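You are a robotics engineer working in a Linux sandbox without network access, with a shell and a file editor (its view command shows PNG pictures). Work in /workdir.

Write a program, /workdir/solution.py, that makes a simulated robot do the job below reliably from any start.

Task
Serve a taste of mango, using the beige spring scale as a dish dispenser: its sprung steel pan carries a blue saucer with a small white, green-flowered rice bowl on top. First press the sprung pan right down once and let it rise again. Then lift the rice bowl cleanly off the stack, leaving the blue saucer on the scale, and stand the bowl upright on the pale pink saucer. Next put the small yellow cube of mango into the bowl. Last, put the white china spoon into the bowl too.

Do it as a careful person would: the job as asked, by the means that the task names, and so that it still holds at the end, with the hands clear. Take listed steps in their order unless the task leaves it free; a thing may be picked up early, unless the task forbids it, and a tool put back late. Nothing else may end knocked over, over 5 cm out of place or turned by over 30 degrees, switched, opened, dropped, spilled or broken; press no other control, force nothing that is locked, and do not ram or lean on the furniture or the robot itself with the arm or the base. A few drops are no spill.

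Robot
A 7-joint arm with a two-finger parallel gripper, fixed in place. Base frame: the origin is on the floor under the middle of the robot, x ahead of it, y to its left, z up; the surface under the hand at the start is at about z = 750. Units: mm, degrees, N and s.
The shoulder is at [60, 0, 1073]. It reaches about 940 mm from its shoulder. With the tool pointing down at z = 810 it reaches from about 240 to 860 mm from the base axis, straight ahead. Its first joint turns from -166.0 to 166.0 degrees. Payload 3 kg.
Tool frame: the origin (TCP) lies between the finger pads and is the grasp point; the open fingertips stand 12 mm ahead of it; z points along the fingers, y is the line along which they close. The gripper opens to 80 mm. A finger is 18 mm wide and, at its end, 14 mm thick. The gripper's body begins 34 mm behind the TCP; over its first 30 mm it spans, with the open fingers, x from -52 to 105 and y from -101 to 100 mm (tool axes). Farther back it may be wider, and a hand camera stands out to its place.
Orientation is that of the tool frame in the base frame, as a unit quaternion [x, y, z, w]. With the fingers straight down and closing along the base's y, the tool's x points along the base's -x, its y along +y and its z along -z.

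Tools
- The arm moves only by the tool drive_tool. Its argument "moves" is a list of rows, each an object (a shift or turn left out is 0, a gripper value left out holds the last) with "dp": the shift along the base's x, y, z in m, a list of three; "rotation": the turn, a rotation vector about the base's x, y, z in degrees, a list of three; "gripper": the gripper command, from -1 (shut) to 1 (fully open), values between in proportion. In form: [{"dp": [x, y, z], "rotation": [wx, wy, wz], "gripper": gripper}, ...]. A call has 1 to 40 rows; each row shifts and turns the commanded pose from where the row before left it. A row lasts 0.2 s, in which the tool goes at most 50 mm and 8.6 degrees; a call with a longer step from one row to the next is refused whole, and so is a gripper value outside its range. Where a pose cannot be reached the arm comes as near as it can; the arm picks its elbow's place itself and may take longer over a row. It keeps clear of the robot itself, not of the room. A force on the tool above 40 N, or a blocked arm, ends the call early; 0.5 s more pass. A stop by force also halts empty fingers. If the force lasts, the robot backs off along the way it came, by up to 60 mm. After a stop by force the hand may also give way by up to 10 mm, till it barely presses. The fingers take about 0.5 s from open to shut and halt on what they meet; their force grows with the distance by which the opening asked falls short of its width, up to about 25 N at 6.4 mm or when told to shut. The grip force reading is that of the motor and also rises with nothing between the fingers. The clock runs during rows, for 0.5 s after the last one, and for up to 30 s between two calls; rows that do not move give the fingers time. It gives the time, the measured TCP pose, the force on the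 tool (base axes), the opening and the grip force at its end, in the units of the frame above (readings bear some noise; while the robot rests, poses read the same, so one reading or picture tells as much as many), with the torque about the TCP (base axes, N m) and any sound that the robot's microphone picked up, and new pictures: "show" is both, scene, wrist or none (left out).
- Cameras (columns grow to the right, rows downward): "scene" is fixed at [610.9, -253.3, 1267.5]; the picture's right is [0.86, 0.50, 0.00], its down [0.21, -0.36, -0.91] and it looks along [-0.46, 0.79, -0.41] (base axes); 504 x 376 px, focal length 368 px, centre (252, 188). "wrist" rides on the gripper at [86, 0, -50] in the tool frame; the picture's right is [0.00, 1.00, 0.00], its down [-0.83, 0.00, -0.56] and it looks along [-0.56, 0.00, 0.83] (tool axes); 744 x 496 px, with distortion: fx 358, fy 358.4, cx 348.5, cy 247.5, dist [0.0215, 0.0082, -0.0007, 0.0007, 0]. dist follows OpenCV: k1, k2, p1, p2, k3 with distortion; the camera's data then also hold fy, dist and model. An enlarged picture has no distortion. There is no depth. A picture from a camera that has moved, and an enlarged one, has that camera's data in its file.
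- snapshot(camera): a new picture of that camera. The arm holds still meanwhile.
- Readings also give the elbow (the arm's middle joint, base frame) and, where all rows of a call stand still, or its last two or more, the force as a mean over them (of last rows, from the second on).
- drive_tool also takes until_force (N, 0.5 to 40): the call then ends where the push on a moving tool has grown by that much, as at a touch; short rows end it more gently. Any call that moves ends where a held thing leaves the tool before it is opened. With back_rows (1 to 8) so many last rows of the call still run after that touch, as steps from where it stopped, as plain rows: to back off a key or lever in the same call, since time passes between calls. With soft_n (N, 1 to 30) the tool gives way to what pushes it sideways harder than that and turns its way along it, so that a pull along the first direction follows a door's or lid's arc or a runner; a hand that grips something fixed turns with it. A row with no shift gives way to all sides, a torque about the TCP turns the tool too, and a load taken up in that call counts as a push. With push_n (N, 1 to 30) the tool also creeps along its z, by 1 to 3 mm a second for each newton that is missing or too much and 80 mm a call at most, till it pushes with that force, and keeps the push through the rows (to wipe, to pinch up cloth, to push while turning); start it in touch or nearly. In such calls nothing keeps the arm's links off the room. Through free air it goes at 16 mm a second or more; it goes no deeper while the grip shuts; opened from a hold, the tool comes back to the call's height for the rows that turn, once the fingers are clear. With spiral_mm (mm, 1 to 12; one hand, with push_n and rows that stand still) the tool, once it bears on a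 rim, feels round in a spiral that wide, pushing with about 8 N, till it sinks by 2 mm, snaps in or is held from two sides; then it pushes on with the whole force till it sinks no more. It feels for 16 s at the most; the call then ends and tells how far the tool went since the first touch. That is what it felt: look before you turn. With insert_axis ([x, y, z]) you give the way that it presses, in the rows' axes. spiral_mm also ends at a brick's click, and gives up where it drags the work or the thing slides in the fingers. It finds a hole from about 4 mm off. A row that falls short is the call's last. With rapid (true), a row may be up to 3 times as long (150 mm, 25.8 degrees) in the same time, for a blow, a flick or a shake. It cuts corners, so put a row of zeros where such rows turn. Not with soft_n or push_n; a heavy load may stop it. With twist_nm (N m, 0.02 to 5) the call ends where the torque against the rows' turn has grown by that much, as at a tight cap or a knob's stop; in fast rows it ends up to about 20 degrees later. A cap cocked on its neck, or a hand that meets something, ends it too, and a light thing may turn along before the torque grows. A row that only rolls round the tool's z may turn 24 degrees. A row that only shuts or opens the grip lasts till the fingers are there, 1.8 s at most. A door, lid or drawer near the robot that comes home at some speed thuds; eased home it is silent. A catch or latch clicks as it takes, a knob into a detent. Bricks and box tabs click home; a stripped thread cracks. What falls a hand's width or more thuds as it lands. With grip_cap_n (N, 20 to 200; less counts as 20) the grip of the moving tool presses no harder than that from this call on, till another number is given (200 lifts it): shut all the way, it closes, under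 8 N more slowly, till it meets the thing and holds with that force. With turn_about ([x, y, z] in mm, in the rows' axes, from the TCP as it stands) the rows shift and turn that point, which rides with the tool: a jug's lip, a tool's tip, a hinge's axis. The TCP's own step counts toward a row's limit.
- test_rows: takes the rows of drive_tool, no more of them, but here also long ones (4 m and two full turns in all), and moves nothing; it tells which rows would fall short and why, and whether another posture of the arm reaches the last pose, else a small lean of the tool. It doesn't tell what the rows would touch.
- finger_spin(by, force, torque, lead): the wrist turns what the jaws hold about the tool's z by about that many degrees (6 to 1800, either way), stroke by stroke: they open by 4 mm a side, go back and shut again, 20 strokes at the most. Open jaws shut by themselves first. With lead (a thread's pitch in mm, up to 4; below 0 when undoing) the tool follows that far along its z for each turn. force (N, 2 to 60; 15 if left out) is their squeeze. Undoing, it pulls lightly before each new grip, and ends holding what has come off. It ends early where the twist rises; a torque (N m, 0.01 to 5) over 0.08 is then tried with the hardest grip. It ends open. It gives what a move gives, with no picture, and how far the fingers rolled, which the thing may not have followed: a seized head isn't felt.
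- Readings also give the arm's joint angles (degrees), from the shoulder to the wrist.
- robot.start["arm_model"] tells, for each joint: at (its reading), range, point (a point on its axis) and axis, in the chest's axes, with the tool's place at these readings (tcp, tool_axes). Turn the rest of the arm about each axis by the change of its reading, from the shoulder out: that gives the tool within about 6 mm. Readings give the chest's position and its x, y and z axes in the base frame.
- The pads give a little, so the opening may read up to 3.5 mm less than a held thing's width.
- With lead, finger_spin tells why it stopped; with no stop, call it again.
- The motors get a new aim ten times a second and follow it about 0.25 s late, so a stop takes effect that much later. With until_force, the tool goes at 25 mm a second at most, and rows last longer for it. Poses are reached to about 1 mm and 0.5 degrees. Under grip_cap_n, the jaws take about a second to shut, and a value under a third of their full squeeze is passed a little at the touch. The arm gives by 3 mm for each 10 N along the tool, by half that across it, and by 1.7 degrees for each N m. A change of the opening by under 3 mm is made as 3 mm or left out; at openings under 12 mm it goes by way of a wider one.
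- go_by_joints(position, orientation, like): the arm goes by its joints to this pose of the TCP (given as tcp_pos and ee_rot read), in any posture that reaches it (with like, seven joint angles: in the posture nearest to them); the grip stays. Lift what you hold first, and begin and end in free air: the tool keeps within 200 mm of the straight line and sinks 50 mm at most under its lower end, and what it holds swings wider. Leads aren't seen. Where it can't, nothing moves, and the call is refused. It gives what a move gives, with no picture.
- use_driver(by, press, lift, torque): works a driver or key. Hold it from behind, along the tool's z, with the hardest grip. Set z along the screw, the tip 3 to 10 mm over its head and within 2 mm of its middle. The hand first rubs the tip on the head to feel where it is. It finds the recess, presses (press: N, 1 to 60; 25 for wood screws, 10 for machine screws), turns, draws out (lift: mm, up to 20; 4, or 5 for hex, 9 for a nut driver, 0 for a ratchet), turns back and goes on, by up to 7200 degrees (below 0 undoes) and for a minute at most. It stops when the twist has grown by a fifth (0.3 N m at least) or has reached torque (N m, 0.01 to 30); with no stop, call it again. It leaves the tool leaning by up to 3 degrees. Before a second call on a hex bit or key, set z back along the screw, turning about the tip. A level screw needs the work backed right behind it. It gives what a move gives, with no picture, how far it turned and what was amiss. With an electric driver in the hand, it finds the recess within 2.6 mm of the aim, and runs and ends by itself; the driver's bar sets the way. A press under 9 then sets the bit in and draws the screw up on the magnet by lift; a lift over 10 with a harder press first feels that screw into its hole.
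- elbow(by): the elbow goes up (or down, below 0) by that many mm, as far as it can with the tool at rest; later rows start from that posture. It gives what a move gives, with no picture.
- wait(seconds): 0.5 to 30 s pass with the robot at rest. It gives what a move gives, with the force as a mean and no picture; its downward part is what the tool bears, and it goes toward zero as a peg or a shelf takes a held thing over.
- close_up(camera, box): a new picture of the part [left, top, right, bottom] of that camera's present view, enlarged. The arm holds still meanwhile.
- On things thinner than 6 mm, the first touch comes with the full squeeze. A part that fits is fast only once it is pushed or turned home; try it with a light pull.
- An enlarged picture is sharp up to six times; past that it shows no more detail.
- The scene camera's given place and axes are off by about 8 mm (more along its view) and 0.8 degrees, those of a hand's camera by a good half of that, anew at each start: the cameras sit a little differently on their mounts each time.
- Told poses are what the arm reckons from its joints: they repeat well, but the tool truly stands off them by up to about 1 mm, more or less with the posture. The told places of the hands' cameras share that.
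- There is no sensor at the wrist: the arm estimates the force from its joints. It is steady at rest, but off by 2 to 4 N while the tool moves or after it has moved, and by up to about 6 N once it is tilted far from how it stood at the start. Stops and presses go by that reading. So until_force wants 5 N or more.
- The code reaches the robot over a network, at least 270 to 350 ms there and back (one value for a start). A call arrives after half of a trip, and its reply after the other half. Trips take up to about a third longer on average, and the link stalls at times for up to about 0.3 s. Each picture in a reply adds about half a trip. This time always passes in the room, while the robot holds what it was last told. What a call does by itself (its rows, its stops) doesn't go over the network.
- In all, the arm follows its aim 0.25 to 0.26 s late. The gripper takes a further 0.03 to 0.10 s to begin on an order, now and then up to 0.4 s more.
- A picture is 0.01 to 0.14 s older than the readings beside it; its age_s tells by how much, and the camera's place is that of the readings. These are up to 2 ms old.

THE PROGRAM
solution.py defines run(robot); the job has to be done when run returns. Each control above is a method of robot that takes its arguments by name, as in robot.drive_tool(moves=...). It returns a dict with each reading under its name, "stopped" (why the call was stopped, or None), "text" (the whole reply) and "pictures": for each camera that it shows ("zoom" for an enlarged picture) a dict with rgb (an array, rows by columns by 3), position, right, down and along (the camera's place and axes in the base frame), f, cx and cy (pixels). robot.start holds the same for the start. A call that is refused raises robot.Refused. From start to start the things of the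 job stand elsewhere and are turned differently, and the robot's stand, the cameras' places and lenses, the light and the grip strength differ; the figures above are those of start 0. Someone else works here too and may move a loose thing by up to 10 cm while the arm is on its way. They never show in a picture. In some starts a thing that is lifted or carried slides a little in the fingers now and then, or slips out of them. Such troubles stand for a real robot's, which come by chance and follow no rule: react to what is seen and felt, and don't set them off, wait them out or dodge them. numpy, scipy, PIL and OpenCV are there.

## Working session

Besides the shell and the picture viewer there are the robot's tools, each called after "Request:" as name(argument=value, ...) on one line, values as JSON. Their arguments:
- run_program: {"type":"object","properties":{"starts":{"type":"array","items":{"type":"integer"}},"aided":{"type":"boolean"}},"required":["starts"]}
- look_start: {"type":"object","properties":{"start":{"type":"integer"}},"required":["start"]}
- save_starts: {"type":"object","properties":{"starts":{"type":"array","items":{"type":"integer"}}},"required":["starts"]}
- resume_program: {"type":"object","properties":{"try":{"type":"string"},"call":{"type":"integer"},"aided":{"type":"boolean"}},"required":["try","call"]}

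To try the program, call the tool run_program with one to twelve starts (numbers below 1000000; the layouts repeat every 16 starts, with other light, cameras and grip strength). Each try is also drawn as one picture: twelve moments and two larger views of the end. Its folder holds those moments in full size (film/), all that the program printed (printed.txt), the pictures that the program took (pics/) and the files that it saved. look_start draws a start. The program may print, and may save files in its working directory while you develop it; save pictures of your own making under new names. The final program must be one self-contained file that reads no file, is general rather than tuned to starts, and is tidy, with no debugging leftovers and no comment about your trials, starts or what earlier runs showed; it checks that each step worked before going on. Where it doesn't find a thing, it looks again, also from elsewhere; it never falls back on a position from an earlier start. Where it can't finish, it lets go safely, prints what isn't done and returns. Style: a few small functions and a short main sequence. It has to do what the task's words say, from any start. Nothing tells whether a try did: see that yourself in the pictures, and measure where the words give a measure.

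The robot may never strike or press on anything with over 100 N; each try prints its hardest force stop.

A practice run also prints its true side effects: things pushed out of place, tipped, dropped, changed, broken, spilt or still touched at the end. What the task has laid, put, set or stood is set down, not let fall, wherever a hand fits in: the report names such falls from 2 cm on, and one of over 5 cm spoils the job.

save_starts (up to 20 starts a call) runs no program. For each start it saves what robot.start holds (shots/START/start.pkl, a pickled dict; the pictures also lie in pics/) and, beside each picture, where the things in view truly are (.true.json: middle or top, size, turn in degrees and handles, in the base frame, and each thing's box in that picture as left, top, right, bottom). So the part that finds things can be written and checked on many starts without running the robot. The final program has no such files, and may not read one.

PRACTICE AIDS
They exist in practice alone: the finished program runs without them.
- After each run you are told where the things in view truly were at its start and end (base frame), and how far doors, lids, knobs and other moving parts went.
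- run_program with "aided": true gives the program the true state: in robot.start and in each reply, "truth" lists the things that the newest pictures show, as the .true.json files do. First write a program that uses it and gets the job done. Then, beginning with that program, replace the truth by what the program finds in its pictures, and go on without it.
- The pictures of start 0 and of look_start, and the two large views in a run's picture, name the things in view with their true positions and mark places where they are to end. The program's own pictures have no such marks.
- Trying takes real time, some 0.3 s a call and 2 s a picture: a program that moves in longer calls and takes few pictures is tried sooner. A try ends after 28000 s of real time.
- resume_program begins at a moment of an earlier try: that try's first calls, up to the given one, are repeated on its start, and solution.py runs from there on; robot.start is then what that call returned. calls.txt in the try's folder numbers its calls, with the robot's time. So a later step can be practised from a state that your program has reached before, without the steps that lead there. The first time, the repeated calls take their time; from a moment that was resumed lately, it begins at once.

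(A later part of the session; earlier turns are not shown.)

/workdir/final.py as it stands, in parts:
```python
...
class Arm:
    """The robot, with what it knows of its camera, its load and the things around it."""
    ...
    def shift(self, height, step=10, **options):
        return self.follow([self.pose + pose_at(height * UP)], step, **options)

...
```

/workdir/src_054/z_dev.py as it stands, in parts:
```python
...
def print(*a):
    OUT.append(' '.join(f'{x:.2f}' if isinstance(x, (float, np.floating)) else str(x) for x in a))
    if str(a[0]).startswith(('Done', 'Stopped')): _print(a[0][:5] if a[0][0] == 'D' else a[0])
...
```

View /workdir/runs/063_start460011/film.png

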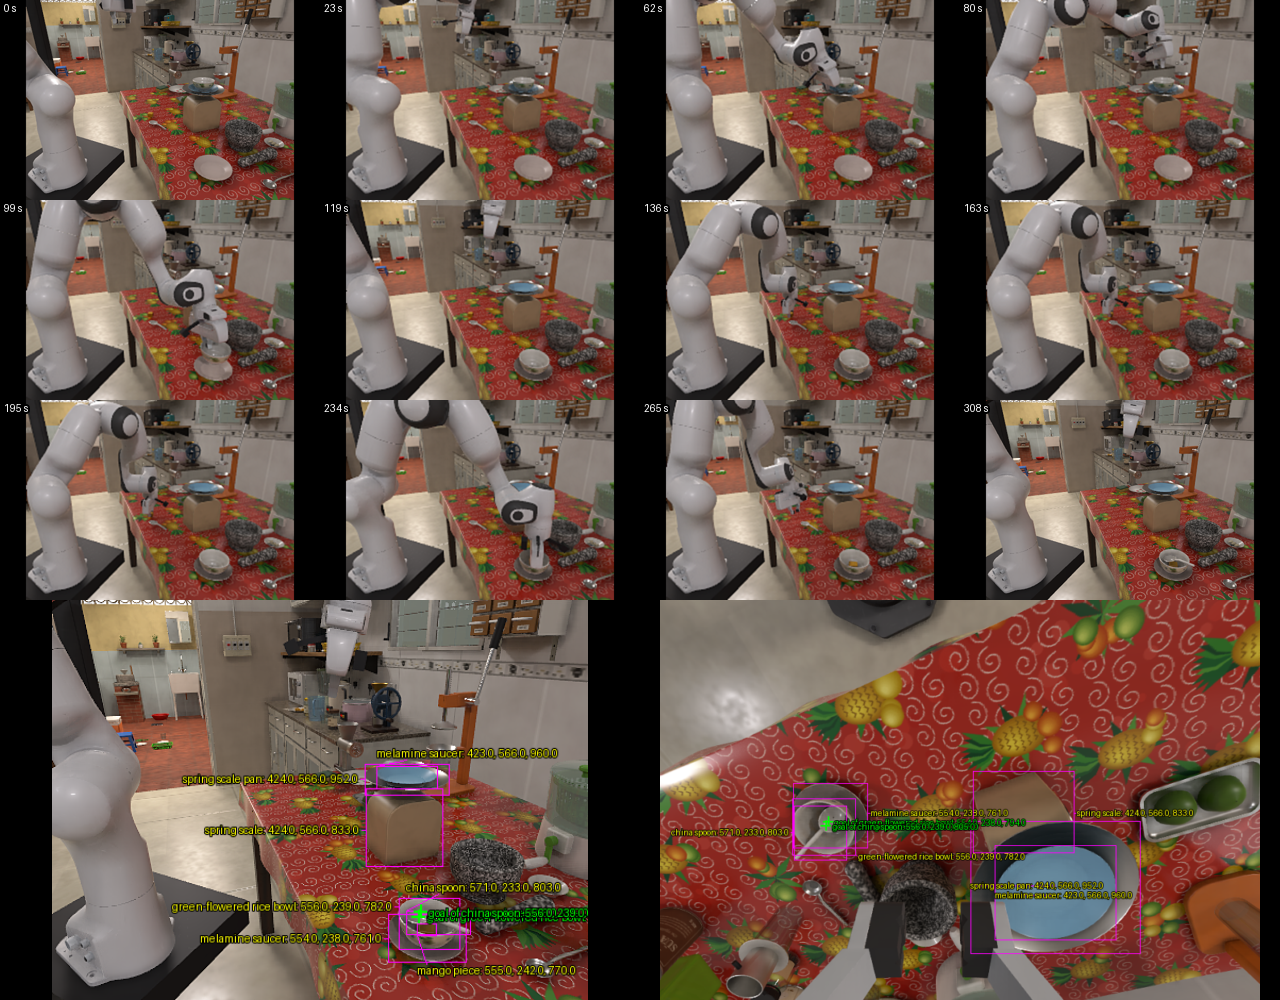

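View /workdir/runs/063_start420003/film.png

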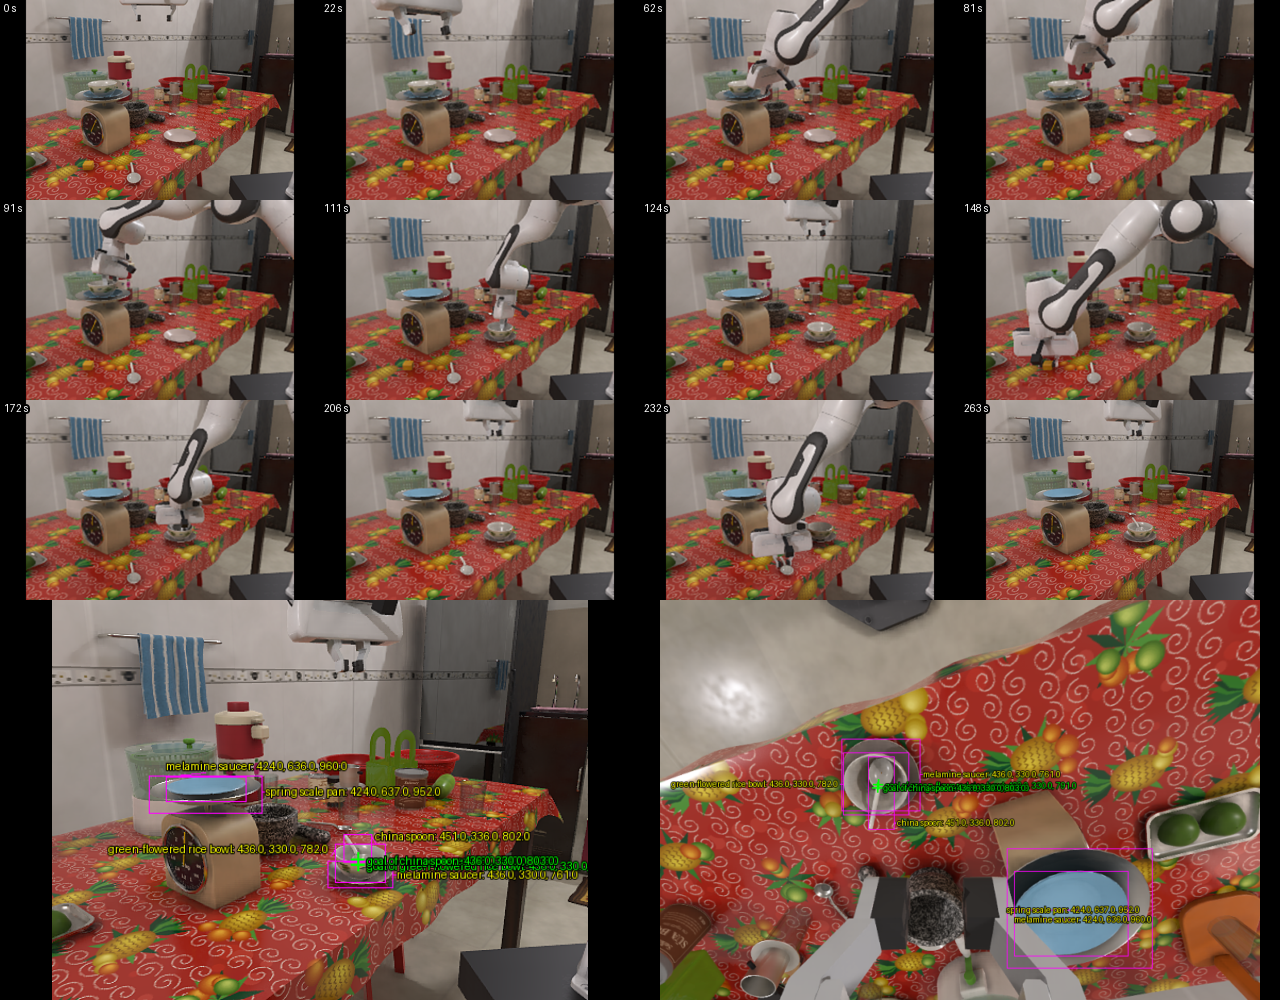

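```bash
cd /workdir && ls runs/063_start460011 runs/063_start460011/pics | head -80; head -c 6000 runs/063_start460011/calls.txt; sed -n 320,590p solution.py
```

```text
runs/063_start460011:
calls.txt
film
film.png
pics
printed.txt
solution.py

runs/063_start460011/pics:
000_scene.json
000_scene.png
000_wrist.json
000_wrist.png
004_wrist.json
004_wrist.png
007_wrist.json
007_wrist.png
009_wrist.json
009_wrist.png
012_wrist.json
012_wrist.png
014_wrist.json
014_wrist.png
021_wrist.json
021_wrist.png
034_wrist.json
034_wrist.png
040_wrist.json
040_wrist.png
053_wrist.json
053_wrist.png
065_wrist.json
065_wrist.png
068_wrist.json
068_wrist.png
074_wrist.json
074_wrist.png
079_wrist.json
079_wrist.png
132_wrist.json
132_wrist.png
143_wrist.json
143_wrist.png
149_wrist.json
149_wrist.png
160_wrist.json
160_wrist.png
164_wrist.json
164_wrist.png
175_wrist.json
175_wrist.png
186_wrist.json
186_wrist.png
1 0.2 s test_rows
2 2.3 s test_rows
3 4.7 s drive_tool
4 4.9 s snapshot
5 9.3 s drive_tool
6 9.6 s snapshot
7 12.7 s drive_tool
8 13.0 s snapshot
9 17.2 s drive_tool
10 17.6 s snapshot
11 21.1 s drive_tool
12 21.4 s snapshot
13 22.6 s elbow
14 54.4 s drive_tool
15 54.8 s test_rows
16 57.4 s drive_tool
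17 57.7 s snapshot
18 61.8 s drive_tool
19 64.6 s drive_tool
20 66.0 s drive_tool
21 67.3 s drive_tool
22 69.0 s drive_tool
23 72.2 s drive_tool
24 73.3 s drive_tool
25 73.6 s test_rows
26 74.6 s drive_tool
27 74.9 s snapshot
28 76.8 s drive_tool
29 77.1 s test_rows
30 77.5 s test_rows
31 79.6 s drive_tool
32 79.9 s snapshot
33 81.5 s test_rows
34 82.5 s drive_tool
35 86.6 s drive_tool
36 88.2 s drive_tool
37 89.3 s drive_tool
38 92.0 s drive_tool
39 92.4 s test_rows
40 92.8 s test_rows
41 98.9 s drive_tool
42 99.2 s snapshot
43 100.6 s test_rows
44 101.8 s drive_tool
45 103.9 s drive_tool
46 106.7 s drive_tool
47 108.3 s drive_tool
48 110.7 s drive_tool
49 111.0 s test_rows
50 111.3 s test_rows
51 112.7 s drive_tool
52 113.0 s snapshot
53 114.1 s test_rows
54 117.0 s drive_tool
55 117.4 s snapshot
56 119.4 s drive_tool
57 119.9 s test_rows
58 120.2 s test_rows
59 123.6 s drive_tool
60 123.8 s snapshot
61 125.9 s test_rows
62 126.3 s test_rows
63 129.6 s drive_tool
64 129.9 s snapshot
65 130.9 s test_rows
66 131.9 s drive_tool
67 135.9 s drive_tool
68 138.2 s drive_tool
69 140.6 s drive_tool
70 143.0 s drive_tool
71 145.4 s drive_tool
72 147.6 s drive_tool
73 149.8 s drive_tool
74 151.9 s drive_tool
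75 154.3 s drive_tool
76 156.7 s drive_tool
77 159.1 s drive_tool
78 161.1 s drive_tool
79 163.1 s drive_tool
80 165.5 s drive_tool
81 167.8 s drive_tool
82 170.2 s drive_tool
83 172.4 s drive_tool
84 174.4 s drive_tool
85 176.6 s drive_tool
86 178.9 s drive_tool
87 181.3 s drive_tool
88 183.7 s drive_tool
89 185.9 s drive_tool
90 188.3 s drive_tool
91 190.7 s drive_tool
92 193.0 s drive_tool
93 195.4 s drive_tool
94 197.4 s drive_tool
95 199.6 s drive_tool
96 201.8 s drive_tool
97 204.3 s drive_tool
98 206.7 s drive_tool
99 209.1 s drive_tool
100 211.5 s drive_tool
101 213.7 s drive_tool
102 216.1 s drive_tool
103 217.0 s drive_tool
104 219.6 s drive_tool
105 220.0 s test_rows
106 220.4 s test_rows
107 228.4 s drive_tool
108 228.7 s snapshot
109 229.9 s test_rows
110 230.9 s drive_tool
111 233.7 s drive_tool
112 236.1 s drive_tool
113 237.7 s drive_tool
114 240.1 s drive_tool
115 240.5 s test_rows
116 240.8 s test_rows
117 242.0 s drive_tool
118 242.2 s snapshot
119 244.6 s drive_tool
120 245.0 s test_rows
121 245.3 s test_rows
122 251.0 s drive_tool
123 251.3 s snapshot
124 252.7 s test_rows
125 253.7 s drive_tool
126 257.4 s drive_tool
127 258.8 s drive_tool
128 261.0 s drive_tool
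129 262.4 s drive_tool
130 262.8 s test_rows
131 263.1 s test_rows
132 265.0 s drive_tool
133 265.2 s snapshot
134 266.7 s test_rows
135 267.0 s test_rows
136 268.4 s drive_tool
137 268.7 s snapshot
138 270.1 s test_rows
139 271.0 s drive_tool
140 275.0 s drive_tool
141 276.6 s drive_tool
142 277.6 s drive_tool
143 280.1 s drive_tool
144 280.5 s test_rows
145 280.8 s test_rows
146 288.0 s drive_tool
147 288.3 s snapshot
148 289.1 s test_rows
149 290.1 s drive_tool
150 292.3 s drive_tool
151 294.9 s drive_tool
152 296.5 s drive_tool
153 298.9 s drive_tool
154 299.2 s test_rows
155 299.5 s test_rows
156 301.7 s drive_tool
157 302.0 s snapshot
158 303.0 s test_rows
159 307.5 s drive_tool
    return np.vstack([spots[heights >= level] * [1, 1, 0] + (TABLE + level) * UP for level in range(4, 200, 8)])


def bare_cloth(views, points):
    return np.max([view.read(view.colours["cloth"], points) for view in views], 0)


def scale_points(views, stack):
    """Points on the scale, from its foot: the pan, and the square body turned to fit the cloth that it hides."""
    square = grid(np.zeros(3), SCALE_HALF_WIDTH, 7).reshape(-1, 3)
    footprints = to_base(np.array([pose_at(stack, yaw) for yaw in range(0, 90, 2)]), square)
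    footprint = footprints[bare_cloth(views, footprints).mean(1).argmin()]
    pan = [oval(radius, radius, height, 90)
           for radius, height in ((PAN_RADIUS, PAN_HEIGHT), (90, 204), (70, 196), (75, 219), (40, 200))]
    return np.vstack([columns(footprint, np.full(len(footprint), SCALE_HEIGHT)) - stack[:3]] + pan)


def clutter_points(views, area, known):
    """Whatever else hides the cloth, as high as the views agree on it; known holds (pose, radius) to leave out."""
    bare = ndimage.binary_opening(ndimage.binary_closing(bare_cloth(views, area) > 0.5, iterations=2), iterations=3)
    table = cv2.fillConvexPoly(np.zeros(bare.shape, np.uint8), cv2.convexHull(cv2.findNonZero(bare.astype(np.uint8))), 1)
    hidden = ndimage.binary_fill_holes(~bare & ndimage.binary_erosion(table, iterations=12))
    for pose, radius in known:
        hidden &= apart(area, pose) > radius
    hidden = ndimage.binary_opening(hidden, iterations=4)
    levels, costs = np.arange(0, 160, 6), []
    for level in levels:
        layer = area + level * UP
        shots = [np.where(view.sees(layer)[..., None], view.read(view.rgb, layer) / view.light, np.nan) for view in views]
        gaps = [np.fmin(abs(a - b).sum(2), 0.5) for a, b in combinations(shots, 2)]
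        costs.append(cv2.GaussianBlur(np.mean(gaps, 0), (0, 0), 5) + level / 3000)
    heights = ndimage.maximum_filter(ndimage.median_filter(levels[np.argmin(costs, 0)], 11) * hidden, 45) + 4
    keep = (slice(None, None, 3),) * 2
    return columns(area[keep][hidden[keep]], heights[keep][hidden[keep]])


def balls(xs, ys, zs, radius):
    return np.array([[x, y, z, radius] for x, y, z in product(xs, ys, zs)], float)


# Balls that wrap the hand, in the axes of its pose: body, box, camera, stalk and wrist.
HAND = np.vstack([
    balls([0], np.linspace(-82, 82, 11), [52], 20), balls([0], np.linspace(-76, 76, 8), [76], 28),
    balls([40], [-8, 8], [67, 80], 16), balls([-92], [0], [59], 17), balls([-68], [0], [70], 10),
    balls([-48], [0], [79], 10), balls([0], [-60, 60], [128], 32), balls([0], [0], [125, 165, 205, 250], 48),
])
NO_LOAD = np.zeros((0, 4))
HOVER = 75.0

# Points on the loose things, in their own axes.
BULK = {
    "bowl": np.vstack([oval(radius, radius, height, 48)
                       for radius, height in ((BOWL_RADIUS, BOWL_HEIGHT), (47, 28), (25, 0))]),
    "saucer": oval(70, 70, 22, 60),
    "mango": np.vstack([MANGO.outline, MANGO.outline * [1, 1, 0]]),
    "spoon": SPOON.outline,
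}


def direction(vector):
    return vector / np.linalg.norm(vector, axis=-1, keepdims=True)


def arm_joints(poses):
    """The wrist, its axis and the elbow for these poses, with the elbow up and leaning a little to the right."""
    back = turn_of(poses).as_matrix()[..., 2]
    flange, elbow = poses[:, :3] + 207 * back, SHOULDER + 200 * UP
    for _ in range(3):
        left = direction(np.cross(elbow - flange, back))
        wrist = flange + 88 * np.cross(back, left)
        line, span = direction(wrist - SHOULDER), np.linalg.norm(wrist - SHOULDER, axis=1, keepdims=True)
        along = np.minimum((span ** 2 + UPPER_ARM ** 2 - FOREARM ** 2) / (2 * span), UPPER_ARM)
        right = direction(np.cross(line, UP))
        elbow = SHOULDER + along * line + np.sqrt(UPPER_ARM ** 2 - along ** 2) * (0.95 * np.cross(right, line) + 0.3 * right)
    return wrist, left, elbow


def spare_reach(poses):
    """How far the arm is from being fully stretched."""
    return UPPER_ARM + FOREARM - np.linalg.norm(arm_joints(poses)[0] - SHOULDER, axis=1)


def forearm_balls(poses):
    """Centres of balls that wrap the forearm."""
    wrist, left, elbow = arm_joints(poses)
    return np.stack([wrist + up * direction(elbow - wrist) + side * left
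                     for up, side in ((0, 0), (0, 70), (80, 70), (160, 50), (220, 0), (300, 0))], 1)


def clearance(obstacles, poses, opening, load):
    """The gap between the arm, with the balls of its load, and the nearest obstacle, for each pose."""
    fingers = balls([0], [-opening / 2 - 7, opening / 2 + 7], [-5, 8, 22], 4)
    parts = np.vstack([HAND, fingers, load])
    centres = np.concatenate([to_base(poses, parts[:, :3]), forearm_balls(poses)], 1)
    radii = np.r_[parts[:, 3], [56] * 6]
    gaps = obstacles.query(centres, distance_upper_bound=100)[0] - radii
    over_table = centres[:, :len(HAND), 2] - HAND[:, 3] - TABLE
    return np.minimum(gaps.min(1), over_table.min(1) + 6)


def spaced(path, step, turn):
    """The path's poses after the first, at most step and turn apart, with a pause at each corner."""
    poses = []
    for a, b in zip(path, path[1:]):
        count = int(np.ceil(max(np.linalg.norm(b[:3] - a[:3]) / step, abs(b[3:] - a[3:]).sum() / turn)))
        if count:
            poses += [*np.linspace(a, b, count + 1)[1:], b]
    return np.array(poses[:-1] or path[-1:])


def routes(start, end, stack):
    """Ways between two poses, the short and low ones first: straight, round the scale or over it."""
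    def outside(pose, berth):
        return pose + pose_at(max(0, berth - apart(pose, stack)) * unit(bearing(pose - stack)))

    yield [start, end]
    heights = sorted({max(start[2], end[2], height) for height in (0, TABLE + 160, TABLE + 340)})
    for height, berth in product(heights, (0, 220, 280, 340)):
        first, last = outside(start, berth), outside(end, berth)
        between = [outside(pose, berth) for pose in np.linspace(first, last, 5 if berth else 2)]
        corners = np.array([first, *between, last])
        corners[1:-1, 2] = height
        corners[:, :3] -= np.maximum(25 - spare_reach(corners), 0)[:, None] * unit(bearing(corners[:, :3] - SHOULDER))
        yield [start, *corners, end]


# ---------------------------------------------------------------- the arm and its surroundings

def rows_for(poses):
    turns = turn_of(poses[1:]) * turn_of(poses[:-1]).inv()
    return [{"dp": (shift / 1000).tolist(), "rotation": turn.tolist()}
            for shift, turn in zip(np.diff(poses[:, :3], axis=0), turns.as_rotvec(degrees=True))]


class Arm:
    """The robot, with what it knows of its camera, its load and the things around it."""

    def __init__(self, robot):
        self.robot, self.reading, self.mount = robot, robot.start, np.zeros(6)
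        self.clutter, self.bulk, self.places = np.zeros((0, 3)), dict(BULK), {}
        self.load, self.taken_at, self.doubted, self.blocked = NO_LOAD, None, [], []

    @property
    def pose(self):
        frame = np.eye(4)
        frame[:3, :3] = (Rotation.from_quat(self.reading["ee_rot"]) * FINGERS_DOWN.inv()).as_matrix()
        frame[:3, 3] = self.reading["tcp_pos"]
        return hand_pose(frame)

    def look(self):
        return View(self.robot.snapshot(camera="wrist")["pictures"]["wrist"], self.mount)

    def grip(self, *openings):
        rows = [row for opening in openings for row in ({"gripper": float(np.clip(opening / 40 - 1, -1, 1))}, {}, {})]
        self.reading = self.robot.drive_tool(moves=rows)

    def holds(self, least=0.25):
        """A light grip is hard to tell from the noise, so a low force is read again."""
        for _ in range(3):
            if self.reading["gripper_force"] > least:
                return self.reading["finger_gap"] > 1.2
            self.reading = self.robot.wait(seconds=0.5)
        return False

    def has_lost_load(self):
        return len(self.load) > 0 and not self.holds()

    def follow(self, path, step=30, **options):
        """Go through these poses; False if something stopped the hand or it fell short."""
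        poses = np.vstack([self.pose, spaced([self.pose, *path], step, 7.5)])
        for first in range(0, len(poses) - 1, 40):
            stretch = poses[first:first + 41]
            self.reading = self.robot.drive_tool(moves=rows_for(stretch), **options)
            miss = self.pose - stretch[-1]
            if self.reading["stopped"] or np.linalg.norm(miss[:3]) > 8 or abs(wrap(miss[3:])).max() > 4:
                return False
        return True

    def reaches(self, path):
        return "every row is in reach" in self.robot.test_rows(moves=rows_for(np.array([self.pose, *path])))["text"]

    def shift(self, height, step=10, **options):
        return self.follow([self.pose + pose_at(height * UP)], step, **options)

    def raise_elbow(self):
        self.reading = self.robot.elbow(by=100)

    def obstacles(self, without=None):
        things = [to_base(pose, self.bulk[name]) for name, pose in self.places.items() if name != without]
        return cKDTree(np.vstack([self.clutter] + things))

    def route(self, end, *onward):
        """The first clear way to this pose, or else a tight one, that the arm can follow; or None."""
        obstacles, opening = self.obstacles(), self.reading["finger_gap"]
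        enough = min(25, clearance(obstacles, np.array([self.pose, end]), opening, self.load).min() - 2)
        ranked = []
        for path in routes(self.pose, end, self.places["stack"]):
            poses = spaced(path, 20, 10)
            gap = clearance(obstacles, poses, opening, self.load).min()
            if gap > min(enough, 5) - 10 and spare_reach(poses).min() > 0:
                ranked.append((min(gap, enough), path[1:]))
        ranked.sort(key=lambda item: -item[0])
        return next((path for _, path in ranked[:4] if self.reaches([*path, *onward])), None)

    def fits(self, pose):
        return clearance(self.obstacles(), pose[None], self.reading["finger_gap"], self.load)[0] > 15

    def travel(self, end):
        path = self.route(end)
        return path is not None and self.follow(path, 25 if len(self.load) else 40)

    def choose(self, goals, hovers, costs, opening, without=None):
        """Of these poses for the hand, the clearest and handiest that the arm reaches: (hover, goal), or None."""
        off_middle = abs(goals[:, 3] - bearing(goals[:, :3] - SHOULDER) - WRIST_MIDDLE)
        obstacles = self.obstacles(without)
        gaps = np.min([clearance(obstacles, poses, opening, NO_LOAD) for poses in np.linspace(goals, hovers, 3)], 0)
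        turning = abs(goals[:, 3:] - self.pose[3:]).sum(1)
        merits = np.minimum(gaps, 22) - costs - turning / 60 - 2 * (turning > 8) - ramp(off_middle, 100, 140) * 3
        usable = (gaps > -3) & (off_middle < WRIST_SPAN) & (np.minimum(spare_reach(goals), spare_reach(hovers)) > 4)
        for i in [i for i in np.argsort(-merits) if usable[i]][:60]:
            if self.route(hovers[i], goals[i]):
                return hovers[i], goals[i]
        return None


# ---------------------------------------------------------------- looking round

# Viewpoints as (bearing from the scale's, distance from the base, yaw from the scale's bearing, pitch).
VIEWPOINTS = ((-32, 560, 12, 15), (-4, 480, -30, 10), (8, 620, 85, 15), (30, 560, -10, 15))
VIEW_HEIGHT = TABLE + 440

# A way from behind the mast on the robot's own stand, round it and over the shoulder, to the front.
ROUND_THE_MAST = [pose_at(point) for point in
                  ((-330, 330, 1200), (-380, 100, 1200), (-280, -60, 1350), (-20, -20, 1350), (400, 200, 1280))]


def viewpoints(stack):
    return [pose_at(distance * unit(bearing(stack) + side) + VIEW_HEIGHT * UP, bearing(stack) + yaw, pitch)
            for side, distance, yaw, pitch in VIEWPOINTS]


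def work_area(stack):
    """The middle of the part of the table between the scale and the robot, and its reach."""
    return stack[:3] - 160 * unit(bearing(stack)), 560


def come_to_front(arm):
    """Free the arm if the mast stands between it and the front."""
    if not arm.reaches(ROUND_THE_MAST[-1:]) and arm.reaches(ROUND_THE_MAST):
        arm.follow(ROUND_THE_MAST, 25)
        arm.raise_elbow()


def find_scale(arm):
    """Look for the pan with the blue saucer, first where the start's pictures suggest it."""
    everywhere = TABLE * UP, 950
    hint = find([View(picture) for picture in arm.robot.start["pictures"].values()], "stack", *everywhere, lenience=0.5)
    sweep = bearing(arm.pose) + np.array([0, -30, 30, -60, 60, -90, 90])
    for angle in ([] if hint is None else [bearing(hint)]) + [*sweep[abs(sweep) < 130]]:
        pose = pose_at(570 * unit(angle) + (VIEW_HEIGHT + 40) * UP, angle)
        if arm.reaches([pose]):
            arm.follow([pose], 40)
        view = arm.look()
        stack = find([view], "stack", *everywhere)
        if stack is not None:
            return stack, view
    raise Unfinished("the scale was not found")


def survey(arm):
    """Calibrate the wrist camera and map the scale, the things of the job and all else."""
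```

```bash
cd /workdir && cp solution.py final_063.py && ls runs/063_start420003/pics | tail -8 && python3 -c "
import cv2,glob,numpy as np
f=sorted(glob.glob('runs/063_start420003/pics/*_wrist.png'))
ims=[cv2.imread(x) for x in f[-6:]]
print(f[-6:])
cv2.imwrite('v/a.png',np.vstack([np.hstack(ims[:2]),np.hstack(ims[2:4]),np.hstack(ims[4:])]))
"; cat src/z_dev.py; cat build.sh lg.sh; grep -h "slides from" -r runs/*/printed.txt | head -3
```

```text
133_wrist.json
133_wrist.png
139_wrist.json
139_wrist.png
150_wrist.json
150_wrist.png
161_wrist.json
161_wrist.png
['runs/063_start420003/pics/127_wrist.png', 'runs/063_start420003/pics/130_wrist.png', 'runs/063_start420003/pics/133_wrist.png', 'runs/063_start420003/pics/139_wrist.png', 'runs/063_start420003/pics/150_wrist.png', 'runs/063_start420003/pics/161_wrist.png']


# ---- development logging
import pickle, time, re
np.set_printoptions(precision=1, suppress=True, linewidth=200)
LOG, OUT, NOTES = [], [], []
def _wrap(owner, name, show):
    fn = getattr(owner, name) if owner else globals()[name]
    def inner(*a, **k):
        r = fn(*a, **k); m = show(r, *a, **k)
        if m: OUT.append(m)
        return r
    setattr(owner, name, inner) if owner else globals().__setitem__(name, inner)
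_print = print
def print(*a):
    OUT.append(' '.join(f'{x:.2f}' if isinstance(x, (float, np.floating)) else str(x) for x in a))
    if str(a[0]).startswith(('Done', 'Stopped')): _print(a[0][:5] if a[0][0] == 'D' else a[0])
_names = {id(t.outline): f'{k}{i if k == "mango" else ""}' for k, v in STANCES.items() for i, (t, _) in enumerate(v)}
def _look(r, arm):
    p = dict(r.picture); p['rgb'] = cv2.imencode('.jpg', p['rgb'][..., ::-1], [1, 97])[1]
    LOG.append((len(LOG), arm.pose, p, arm.mount.copy())); return f'look #{len(LOG) - 1}'
def _state(arm):
    r = arm.reading; s = r['stopped'] or ''
    if 'left the tool' in s: NOTES.append(f"SLIP z{arm.pose[2]:.0f}")
    elif s and 'as much as was asked' not in s: NOTES.append(s[:60])
    return f"F {r['ft_force']} gap {r['finger_gap']} {r['gripper_force']} q {np.round(r['joint angles']).astype(int)} el {np.round(r['elbow']).astype(int)} {r.get('heard') or ''} {s[:75]}"
_wrap(Arm, 'look', _look)
_wrap(Arm, 'follow', lambda r, arm, path, *a, **k: f"t{arm.reading['clock']} go({len(path)}) {path[-1]} err {(arm.pose - path[-1])[:3]} " + _state(arm))
_wrap(Arm, 'raise_elbow', lambda r, arm: f"t{arm.reading['clock']} elbow " + _state(arm))
_wrap(Arm, 'grip', lambda r, arm, *o, **k: f"grip {o[-1]:.1f}: {arm.reading['finger_gap']} {arm.reading['gripper_force']}")
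_wrap(Arm, 'choose', lambda r, arm, g, h, c, o, w=None: "choose NONE" if r is None else f"choose {r[1]} gap {clearance(arm.obstacles(w), r[1][None], o, NO_LOAD)}")
_wrap(None, 'search', lambda r, v, th, c, reach: r and f"  search {_names[id(th.outline)]} {reach}: " + '; '.join(f'{p[:4]} {s:.2f}' for p, s in r[:2]))
_wrap(None, 'survey', lambda r, arm: f"SURVEY {arm.mount} {arm.places}")
def _step(n):
    def show(r, arm, item, *a):
        ok = r is not None and bool(np.any(r))
        if not ok: NOTES.append(f'{n} {item.name} no')
        return f"== {n} {item.name}: {ok}"
    return show
for _n in ('pick', 'put', 'is_served'): _wrap(None, _n, _step(_n))
_wrap(None, 'locate', lambda r, arm, name: NOTES.append(f'locate {name}') or f"== located {name} {arm.places[name]}")
_wrap(None, 'slid_hold', lambda r, v, h, name, hold: None if r is hold else NOTES.append(f'slid {name}'))
_run = run
def run(robot):
    try: _run(robot)
    finally:
        pickle.dump(LOG, open('log.pkl', 'wb')); open('out.txt', 'w').write('\n'.join(OUT) + '\n')
        if NOTES: _print(', '.join(NOTES))
#!/bin/bash
cd /workdir
cat src/[a-e]_*.py > final.py
if [ "$1" = final ]; then cp final.py solution.py; else cat final.py src/z_dev.py > solution.py; fi
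python3 -c "import solution"
#!/bin/bash
# lg.sh run pattern nlines
awk "/$2/{f=1} f" runs/$1/out.txt | sed -E 's/ err \[[^]]*\]//; s/ q \[[^]]*\] el \[[^]]*\]//; s/ +/ /g; s/joints allow.*//; s/stopped in row/STOP/; s/the force on the tool changed by as much as was asked.*/touch/' | cut -c1-${4:-190} | head -${3:-40}
```

View /workdir/v/a.png

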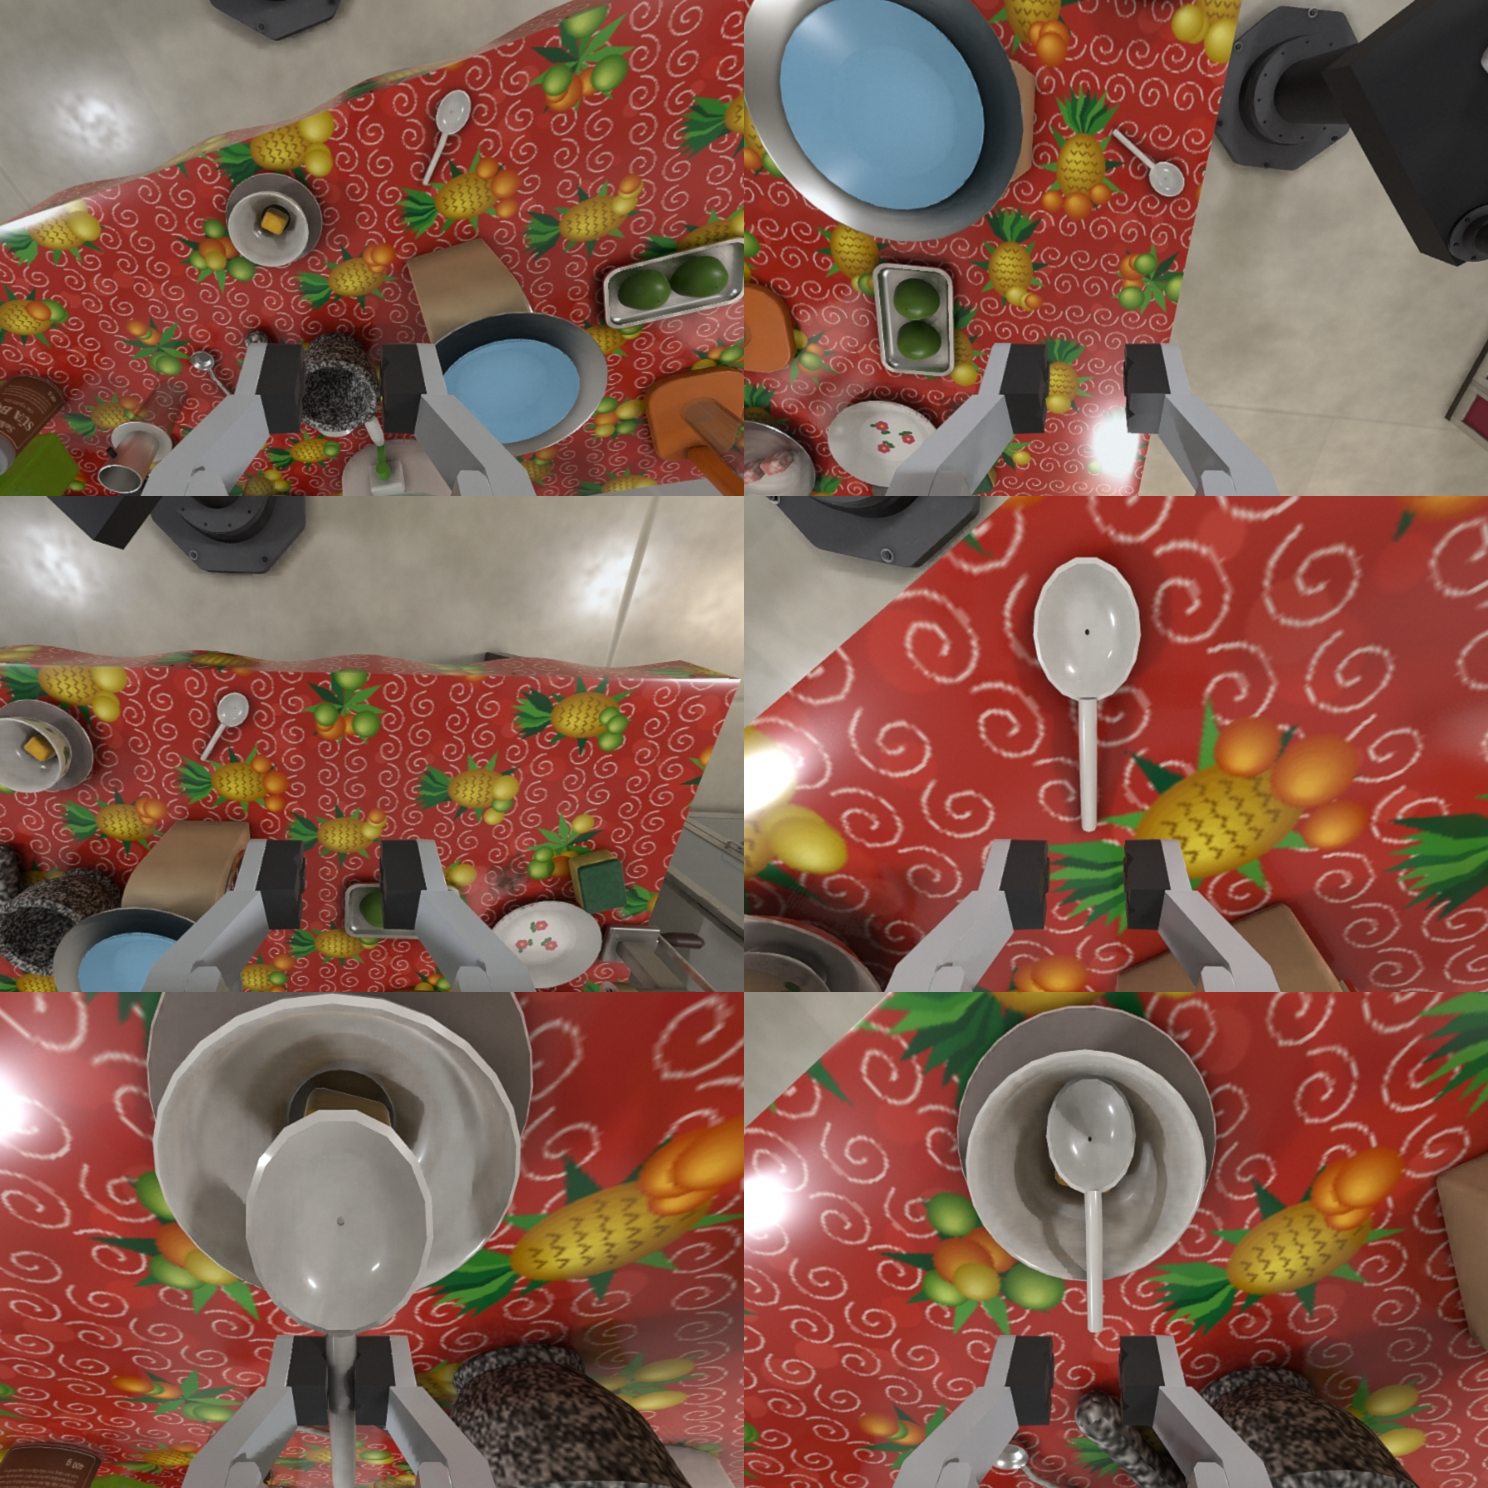

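```bash
cd /workdir && ./build.sh && for d in runs/06[12]_start* runs/05[0-9]_start*; do [ -f $d/out.txt ] && { echo $d; awk '/^SURVEY/{f=1} f' $d/out.txt | grep "go(" | sed -n 2,9p | sed -E 's/ q \[[^]]*\] el \[[^]]*\]//; s/ +/ /g' | awk '{print}' | cut -c1-150; }; done 2>/dev/null | head -50
```

```text
runs/061_start1
t66.6 go(1) [278.7 509. 837. 138.9 30. 0. ] err [0.3 0.1 0.2] F [0.4, -1.8, -1.0] gap 48.0 0.1 
t70.7 go(1) [306.9 484.3 772. 138.9 30. 0. ] err [-0.4 0.4 -0.4] F [0.2, -1.4, 0.2] gap 48.0 0.1 
t157.8 go(1) [306.5 484.7 781.6 138.6 30.1 -0.4] err [-1.3 0.7 -0.1] F [1.1, -0.9, -1.9] gap 27.6 2.0 
t159.3 go(1) [306.5 484.7 846.6 138.6 30.1 -0.4] err [ 0.7 -0.5 0.1] F [-0.6, -2.2, -3.1] gap 27.6 1.6 
t161.3 go(1) [276.5 384.7 861.6 163.6 30.1 -0.4] err [-0.4 0. 0.4] F [1.0, -1.1, -2.9] gap 27.6 1.6 
t163.2 go(1) [306.5 484.7 811.6 138.6 30.1 -0.4] err [ 0.3 0.3 -1.1] F [-3.3, -1.4, -1.9] gap 27.6 1.7 
t167.9 go(1) [306.5 484.7 771.6 138.6 30.1 -0.4] err [-0.2 0.1 -0.2] F [-1.6, -1.1, 0.7] gap 27.6 1.3 
t194.6 go(1) [306.5 484.7 781.6 138.6 30.1 -0.4] err [ 0. -0.2 0.6] F [-0.3, -1.2, -2.3] gap 27.6 1.3 
runs/061_start11
t62.3 go(1) [121.1 552.4 847. 191.2 0. 0. ] err [ 0.1 -0.4 0.6] F [0.7, 0.5, -0.4] gap 48.0 0.0 
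t64.6 go(1) [121.2 552.1 847. 192.6 0. 0. ] err [-0.2 -0.1 -0.3] F [0.6, 1.3, 0.3] gap 48.0 0.1 
t68.4 go(1) [121.2 552.1 772. 192.6 0. 0. ] err [-0.7 0.4 -0.1] F [1.7, -0.3, 1.1] gap 48.0 0.0 
t148.7 go(1) [120.5 552.5 781.9 192.7 -0.3 -0.2] err [-0.1 -0.2 -0.1] F [2.5, 0.1, -0.6] gap 27.7 1.9 
t149.9 go(1) [120.5 552.5 771.9 192.7 -0.3 -0.2] err [-0.2 0.2 0. ] F [1.3, 0.7, 2.8] gap 27.7 2.2 
t190.5 go(1) [120.5 552.5 781.9 192.7 -0.3 -0.2] err [ 0.4 -0.7 -0.2] F [0.8, 0.7, -0.4] gap 27.7 2.4 
t191.7 go(1) [120.5 552.5 771.9 192.7 -0.3 -0.2] err [-0.2 0.6 0. ] F [0.9, -0.7, 0.9] gap 27.7 2.5 
t221.4 go(1) [120.5 552.5 781.9 192.7 -0.3 -0.2] err [ 0.3 -0.1 0.8] F [0.8, -0.5, -1.0] gap 27.9 2.3 
runs/061_start13
t62.3 go(1) [290.5 334.8 847. 41.8 0. 0. ] err [-0.3 0.3 -0.4] F [1.0, 0.2, -0.2] gap 48.1 0.0 
t66.2 go(1) [290.5 334.8 772. 41.8 0. 0. ] err [-0.3 0. -0.2] F [0.9, 1.1, -1.1] gap 48.1 0.0 
t147.6 go(1) [290.2 334.8 781.8 41.9 0. 0. ] err [-0.2 -0.3 0. ] F [0.3, 0.2, -1.2] gap 27.8 3.4 
t148.9 go(1) [290.2 334.8 771.8 41.9 0. 0. ] err [0.5 0.2 0.4] F [-0.8, -0.2, 0.2] gap 27.8 2.8 
t182.5 go(1) [290.2 334.8 781.8 41.9 0. 0. ] err [-0.1 0.4 0.1] F [-0.6, 0.5, -0.2] gap 27.8 3.8 
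t183.8 go(1) [290.2 334.8 771.8 41.9 0. 0. ] err [ 0.1 -0.1 0.1] F [0.2, 1.0, 0.8] gap 27.8 3.0 
t205.5 go(1) [290.2 334.8 781.8 41.9 0. 0. ] err [-0.6 0.6 -0.6] F [0.1, 0.1, -0.6] gap 28.1 0.4 
t207.1 go(1) [290.2 334.8 846.8 41.9 0. 0. ] err [ 0.2 -1.1 0.3] F [0.6, -0.9, -2.4] gap 28.1 1.4 
runs/061_start15
t65.4 go(1) [299.3 447.9 825. 157.3 45. 0. ] err [-0.5 0.5 0.3] F [-3.1, 1.5, 1.4] gap 48.1 0.1 
t68.3 go(1) [348.2 427.4 772. 157.3 45. 0. ] err [-25.2 10.6 27.5] F [-1.2, 1.1, 2.8] gap 48.1 0.0 stopped in row 10: the force on the tool changed by
t80.1 go(1) [299.3 447.9 825. 157.3 45. 0. ] err [-0.4 -0.7 -0.1] F [-0.7, -0.4, 2.3] gap 48.1 0.1 
t90.5 go(8) [ 522.4 201.7 1190. 65.1 15. 0. ] err [ 0.2 -0.8 0. ] F [-1.4, 1.6, -1.0] gap 48.1 0.0 
t94.2 go(1) [ 314.2 362.9 1190. 23.1 10. 0. ] err [-0.2 0. 0. ] F [-1.0, 2.1, 0.8] gap 48.1 0.2 
t99.7 go(1) [ 299.6 542.8 1190. 138.1 15. 0. ] err [ 0.6 -0. -0.7] F [-1.3, 2.0, 0.8] gap 48.1 0.0 
t104.2 go(1) [ 67.2 556. 1190. 43.1 15. 0. ] err [-0.2 -0.3 1. ] F [0.8, 0.5, -1.0] gap 48.1 0.0 
t123.4 go(1) [299.6 450. 825. 156.8 45. 0. ] err [ 0.3 0.2 -0.3] F [-2.2, 0.3, 1.6] gap 48.1 0.0 
runs/062_start320009
t66.4 go(1) [366.7 551.2 987. 56.4 -20. 0. ] err [ 1.3 -0.2 0.8] F [-1.8, -0.9, -0.7] gap 0.0 30.9 
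t69.4 go(1) [368. 551. 957.8 56.2 -20.1 0.2] err [-0.1 0. 7.6] F [-0.2, -4.3, 13.3] gap 0.0 30.8 
t70.9 go(1) [367.9 551. 962.4 56.1 -20.5 0.5] err [0. 0.1 1. ] F [-2.6, -5.1, 13.9] gap 0.0 31.0 
t72.3 go(1) [367.9 551.1 960.4 56.1 -20.6 0.4] err [-0.1 -0.1 0.8] F [-2.7, -5.4, 16.4] gap 0.0 31.1 
t73.9 go(1) [367.8 551. 958.2 56.1 -20.6 0.4] err [0.1 0.1 1.4] F [-3.2, -5.4, 18.0] gap 0.0 30.4 
t75.5 go(1) [367.9 551.1 956.6 56.1 -20.7 0.5] err [-0.1 0. 1.6] F [-3.8, -5.3, 19.0] gap 0.0 31.1 
t77.1 go(1) [367.8 551.1 955.2 56.1 -20.8 0.4] err [0. 0. 2.9] F [-4.5, -6.7, 23.8] gap 0.0 30.8 
t80.4 go(1) [ 367.8 551.1 1003.1 56.1 -21. 0.4] err [ 0.1 -0.2 -14.9] F [0.7, -1.1, -0.9] gap 0.0 31.4 
runs/062_start330002
t61.3 go(1) [269.9 509.5 987. 62.1 -20. 0. ] err [-0.2 -0.2 0.3] F [2.5, -3.0, 0.6] gap 0.0 29.4 
t64.1 go(1) [269.7 509.3 957.3 62. -20.4 -0. ] err [-0.2 0.2 6.5] F [1.2, -5.4, 13.2] gap 0.0 29.4 
t65.5 go(1) [269.5 509.5 960.8 62. -20.8 0.1] err [0. 0.1 0.9] F [0.4, -5.3, 15.3] gap 0.0 29.1 
t66.9 go(1) [269.5 509.6 958.7 62. -20.9 0.1] err [0. 0. 1.] F [0.7, -6.3, 17.4] gap 0.0 30.1 
```

Request:
run_program(starts=[460011], aided=true)

```text
start 460011: the program ran to its end; ended at 283 s after 142 calls; force stops 0; side effects: none; picture: runs/064_start460011/film.png
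truly, at the start (base frame, mm): spring scale pan middle [424.0, 566.0, 951.0], slid to 2.2 (shut 0.0, open 22.0); green-flowered rice bowl middle [424.0, 566.0, 979.0], turned -135.0 degrees; melamine saucer middle [554.0, 238.0, 761.0], turned -44.0 degrees; mango piece middle [121.0, 554.0, 762.0], turned 13.0 degrees; china spoon middle [215.0, 461.0, 757.0], turned 161.0 degrees; melamine saucer middle [424.0, 566.0, 958.0], turned -135.0 degrees
truly, at the end (base frame, mm): spring scale pan middle [424.0, 566.0, 952.0], slid to 0.6 (shut 0.0, open 22.0); green-flowered rice bowl middle [556.0, 239.0, 782.0], turned -131.0 degrees; melamine saucer middle [555.0, 238.0, 761.0], turned -44.0 degrees; mango piece middle [554.0, 238.0, 770.0], turned 11.0 degrees; china spoon middle [576.0, 233.0, 804.0], turned 156.0 degrees; melamine saucer middle [424.0, 566.0, 960.0], turned -135.0 degrees; spring scale middle [424.0, 566.0, 833.0], turned -135.0 degrees
truly, parts that move: spring scale pan slides from 0 (shut) to 22 (open) mm: 2.2 at the start, 0.6 to 22 on the way, 0.6 at the end; spring scale needle turns from 0 (shut) to 360 (open) degrees: 35.2 at the start, 35.2 to 35.2 on the way, 35.2 at the end; salad spinner crank turns from 0 (shut) to 360 (open) degrees: 0 at the start, 0 to 0 on the way, 0 at the end
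Done:
```

```bash
cd /workdir && ./lg.sh 064_start460011 "^SURVEY" 20 220; cat > exp_press.py <<'EOF'


def run(robot):
    arm = Arm(robot)
    def show(tag):
        r = arm.reading
        print(tag, np.round(arm.pose, 1), r["ft_force"], r["ft_torque"], r.get("heard"), r["stopped"])
    show("start")
    print(robot.start["text"][:900])
    for i in range(3):
        arm.shift(-3, 1); show("step")
    print(arm.reading["text"][:900])
    robot.snapshot(camera="wrist"); robot.snapshot(camera="scene")
    arm.shift(45, 4); show("up")
EOF
cat final.py exp_press.py > solution.py
```

```text
SURVEY [ 2.2 -3. -2.3 -0.1 -0.3 0.1] {'saucer': array([555.5, 238.3, 750. , 0. , 0. , 0. ]), 'mango': array([121.8, 554.6, 750. , 12.4, 0. , 0. ]), 'spoon': array([182.7, 473.4, 750. , 160.8, 0. , 0. ]), 'stack': array([
grip 0.0: 0.0 17.1
t55.7 go(1) [ 361.9 483.2 1062. 53.2 -20. 0. ] F [1.1, -0.3, -0.2] gap 0.0 17.1 
look #5
 search stack 130: [425.3 567.9 750. 0. ] 0.33; [436.1 587.4 750. 0. ] 0.06
t60.0 go(1) [362.3 483.9 987. 53.2 -20. 0. ] F [-0.1, -0.6, -0.7] gap 0.0 17.4 
t62.8 go(1) [362.2 483.5 957.5 53.2 -20.2 0. ] F [-2.8, -3.4, 13.3] gap 0.0 17.9 
t64.2 go(1) [362. 483.9 960.8 53.2 -20.5 0.3] F [-2.0, -3.7, 14.2] gap 0.0 17.2 
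t65.6 go(1) [362. 484. 959.2 53.2 -20.6 0.2] F [-2.2, -3.6, 16.3] gap 0.0 17.5 
t67.0 go(1) [361.9 483.9 956.7 53.2 -20.6 0.2] F [-1.9, -4.2, 18.3] gap 0.0 17.3 
t68.3 go(1) [362.1 484. 954.9 53.2 -20.7 0.3] F [-2.7, -5.0, 22.1] gap 0.0 17.7 
t72.3 go(1) [ 362.1 484. 1002.6 53.2 -20.8 0.4] F [0.2, -0.1, -1.0] gap 0.0 17.0 
t73.6 go(1) [ 362.3 483.9 1062. 53.2 -20. 0. ] F [0.7, -0.1, -1.6] gap 0.0 17.3 
t74.9 go(1) [ 362.3 483.9 1062. 53.2 -20. 0. ] F [0.8, -0.2, -0.8] gap 0.0 17.1 
look #6
 search stack 130: [425.5 568.1 750. 0. ] 0.34; [450.9 593.2 750. 0. ] 0.06
grip 34.0: 34.0 0.1
choose [390.8 599.3 992. 48. 0. -15. ] gap [9.8]
t79.9 go(1) [ 390.8 599.3 1067. 48. 0. -15. ] F [0.3, -0.6, -0.6] gap 34.0 0.0 
look #7
```

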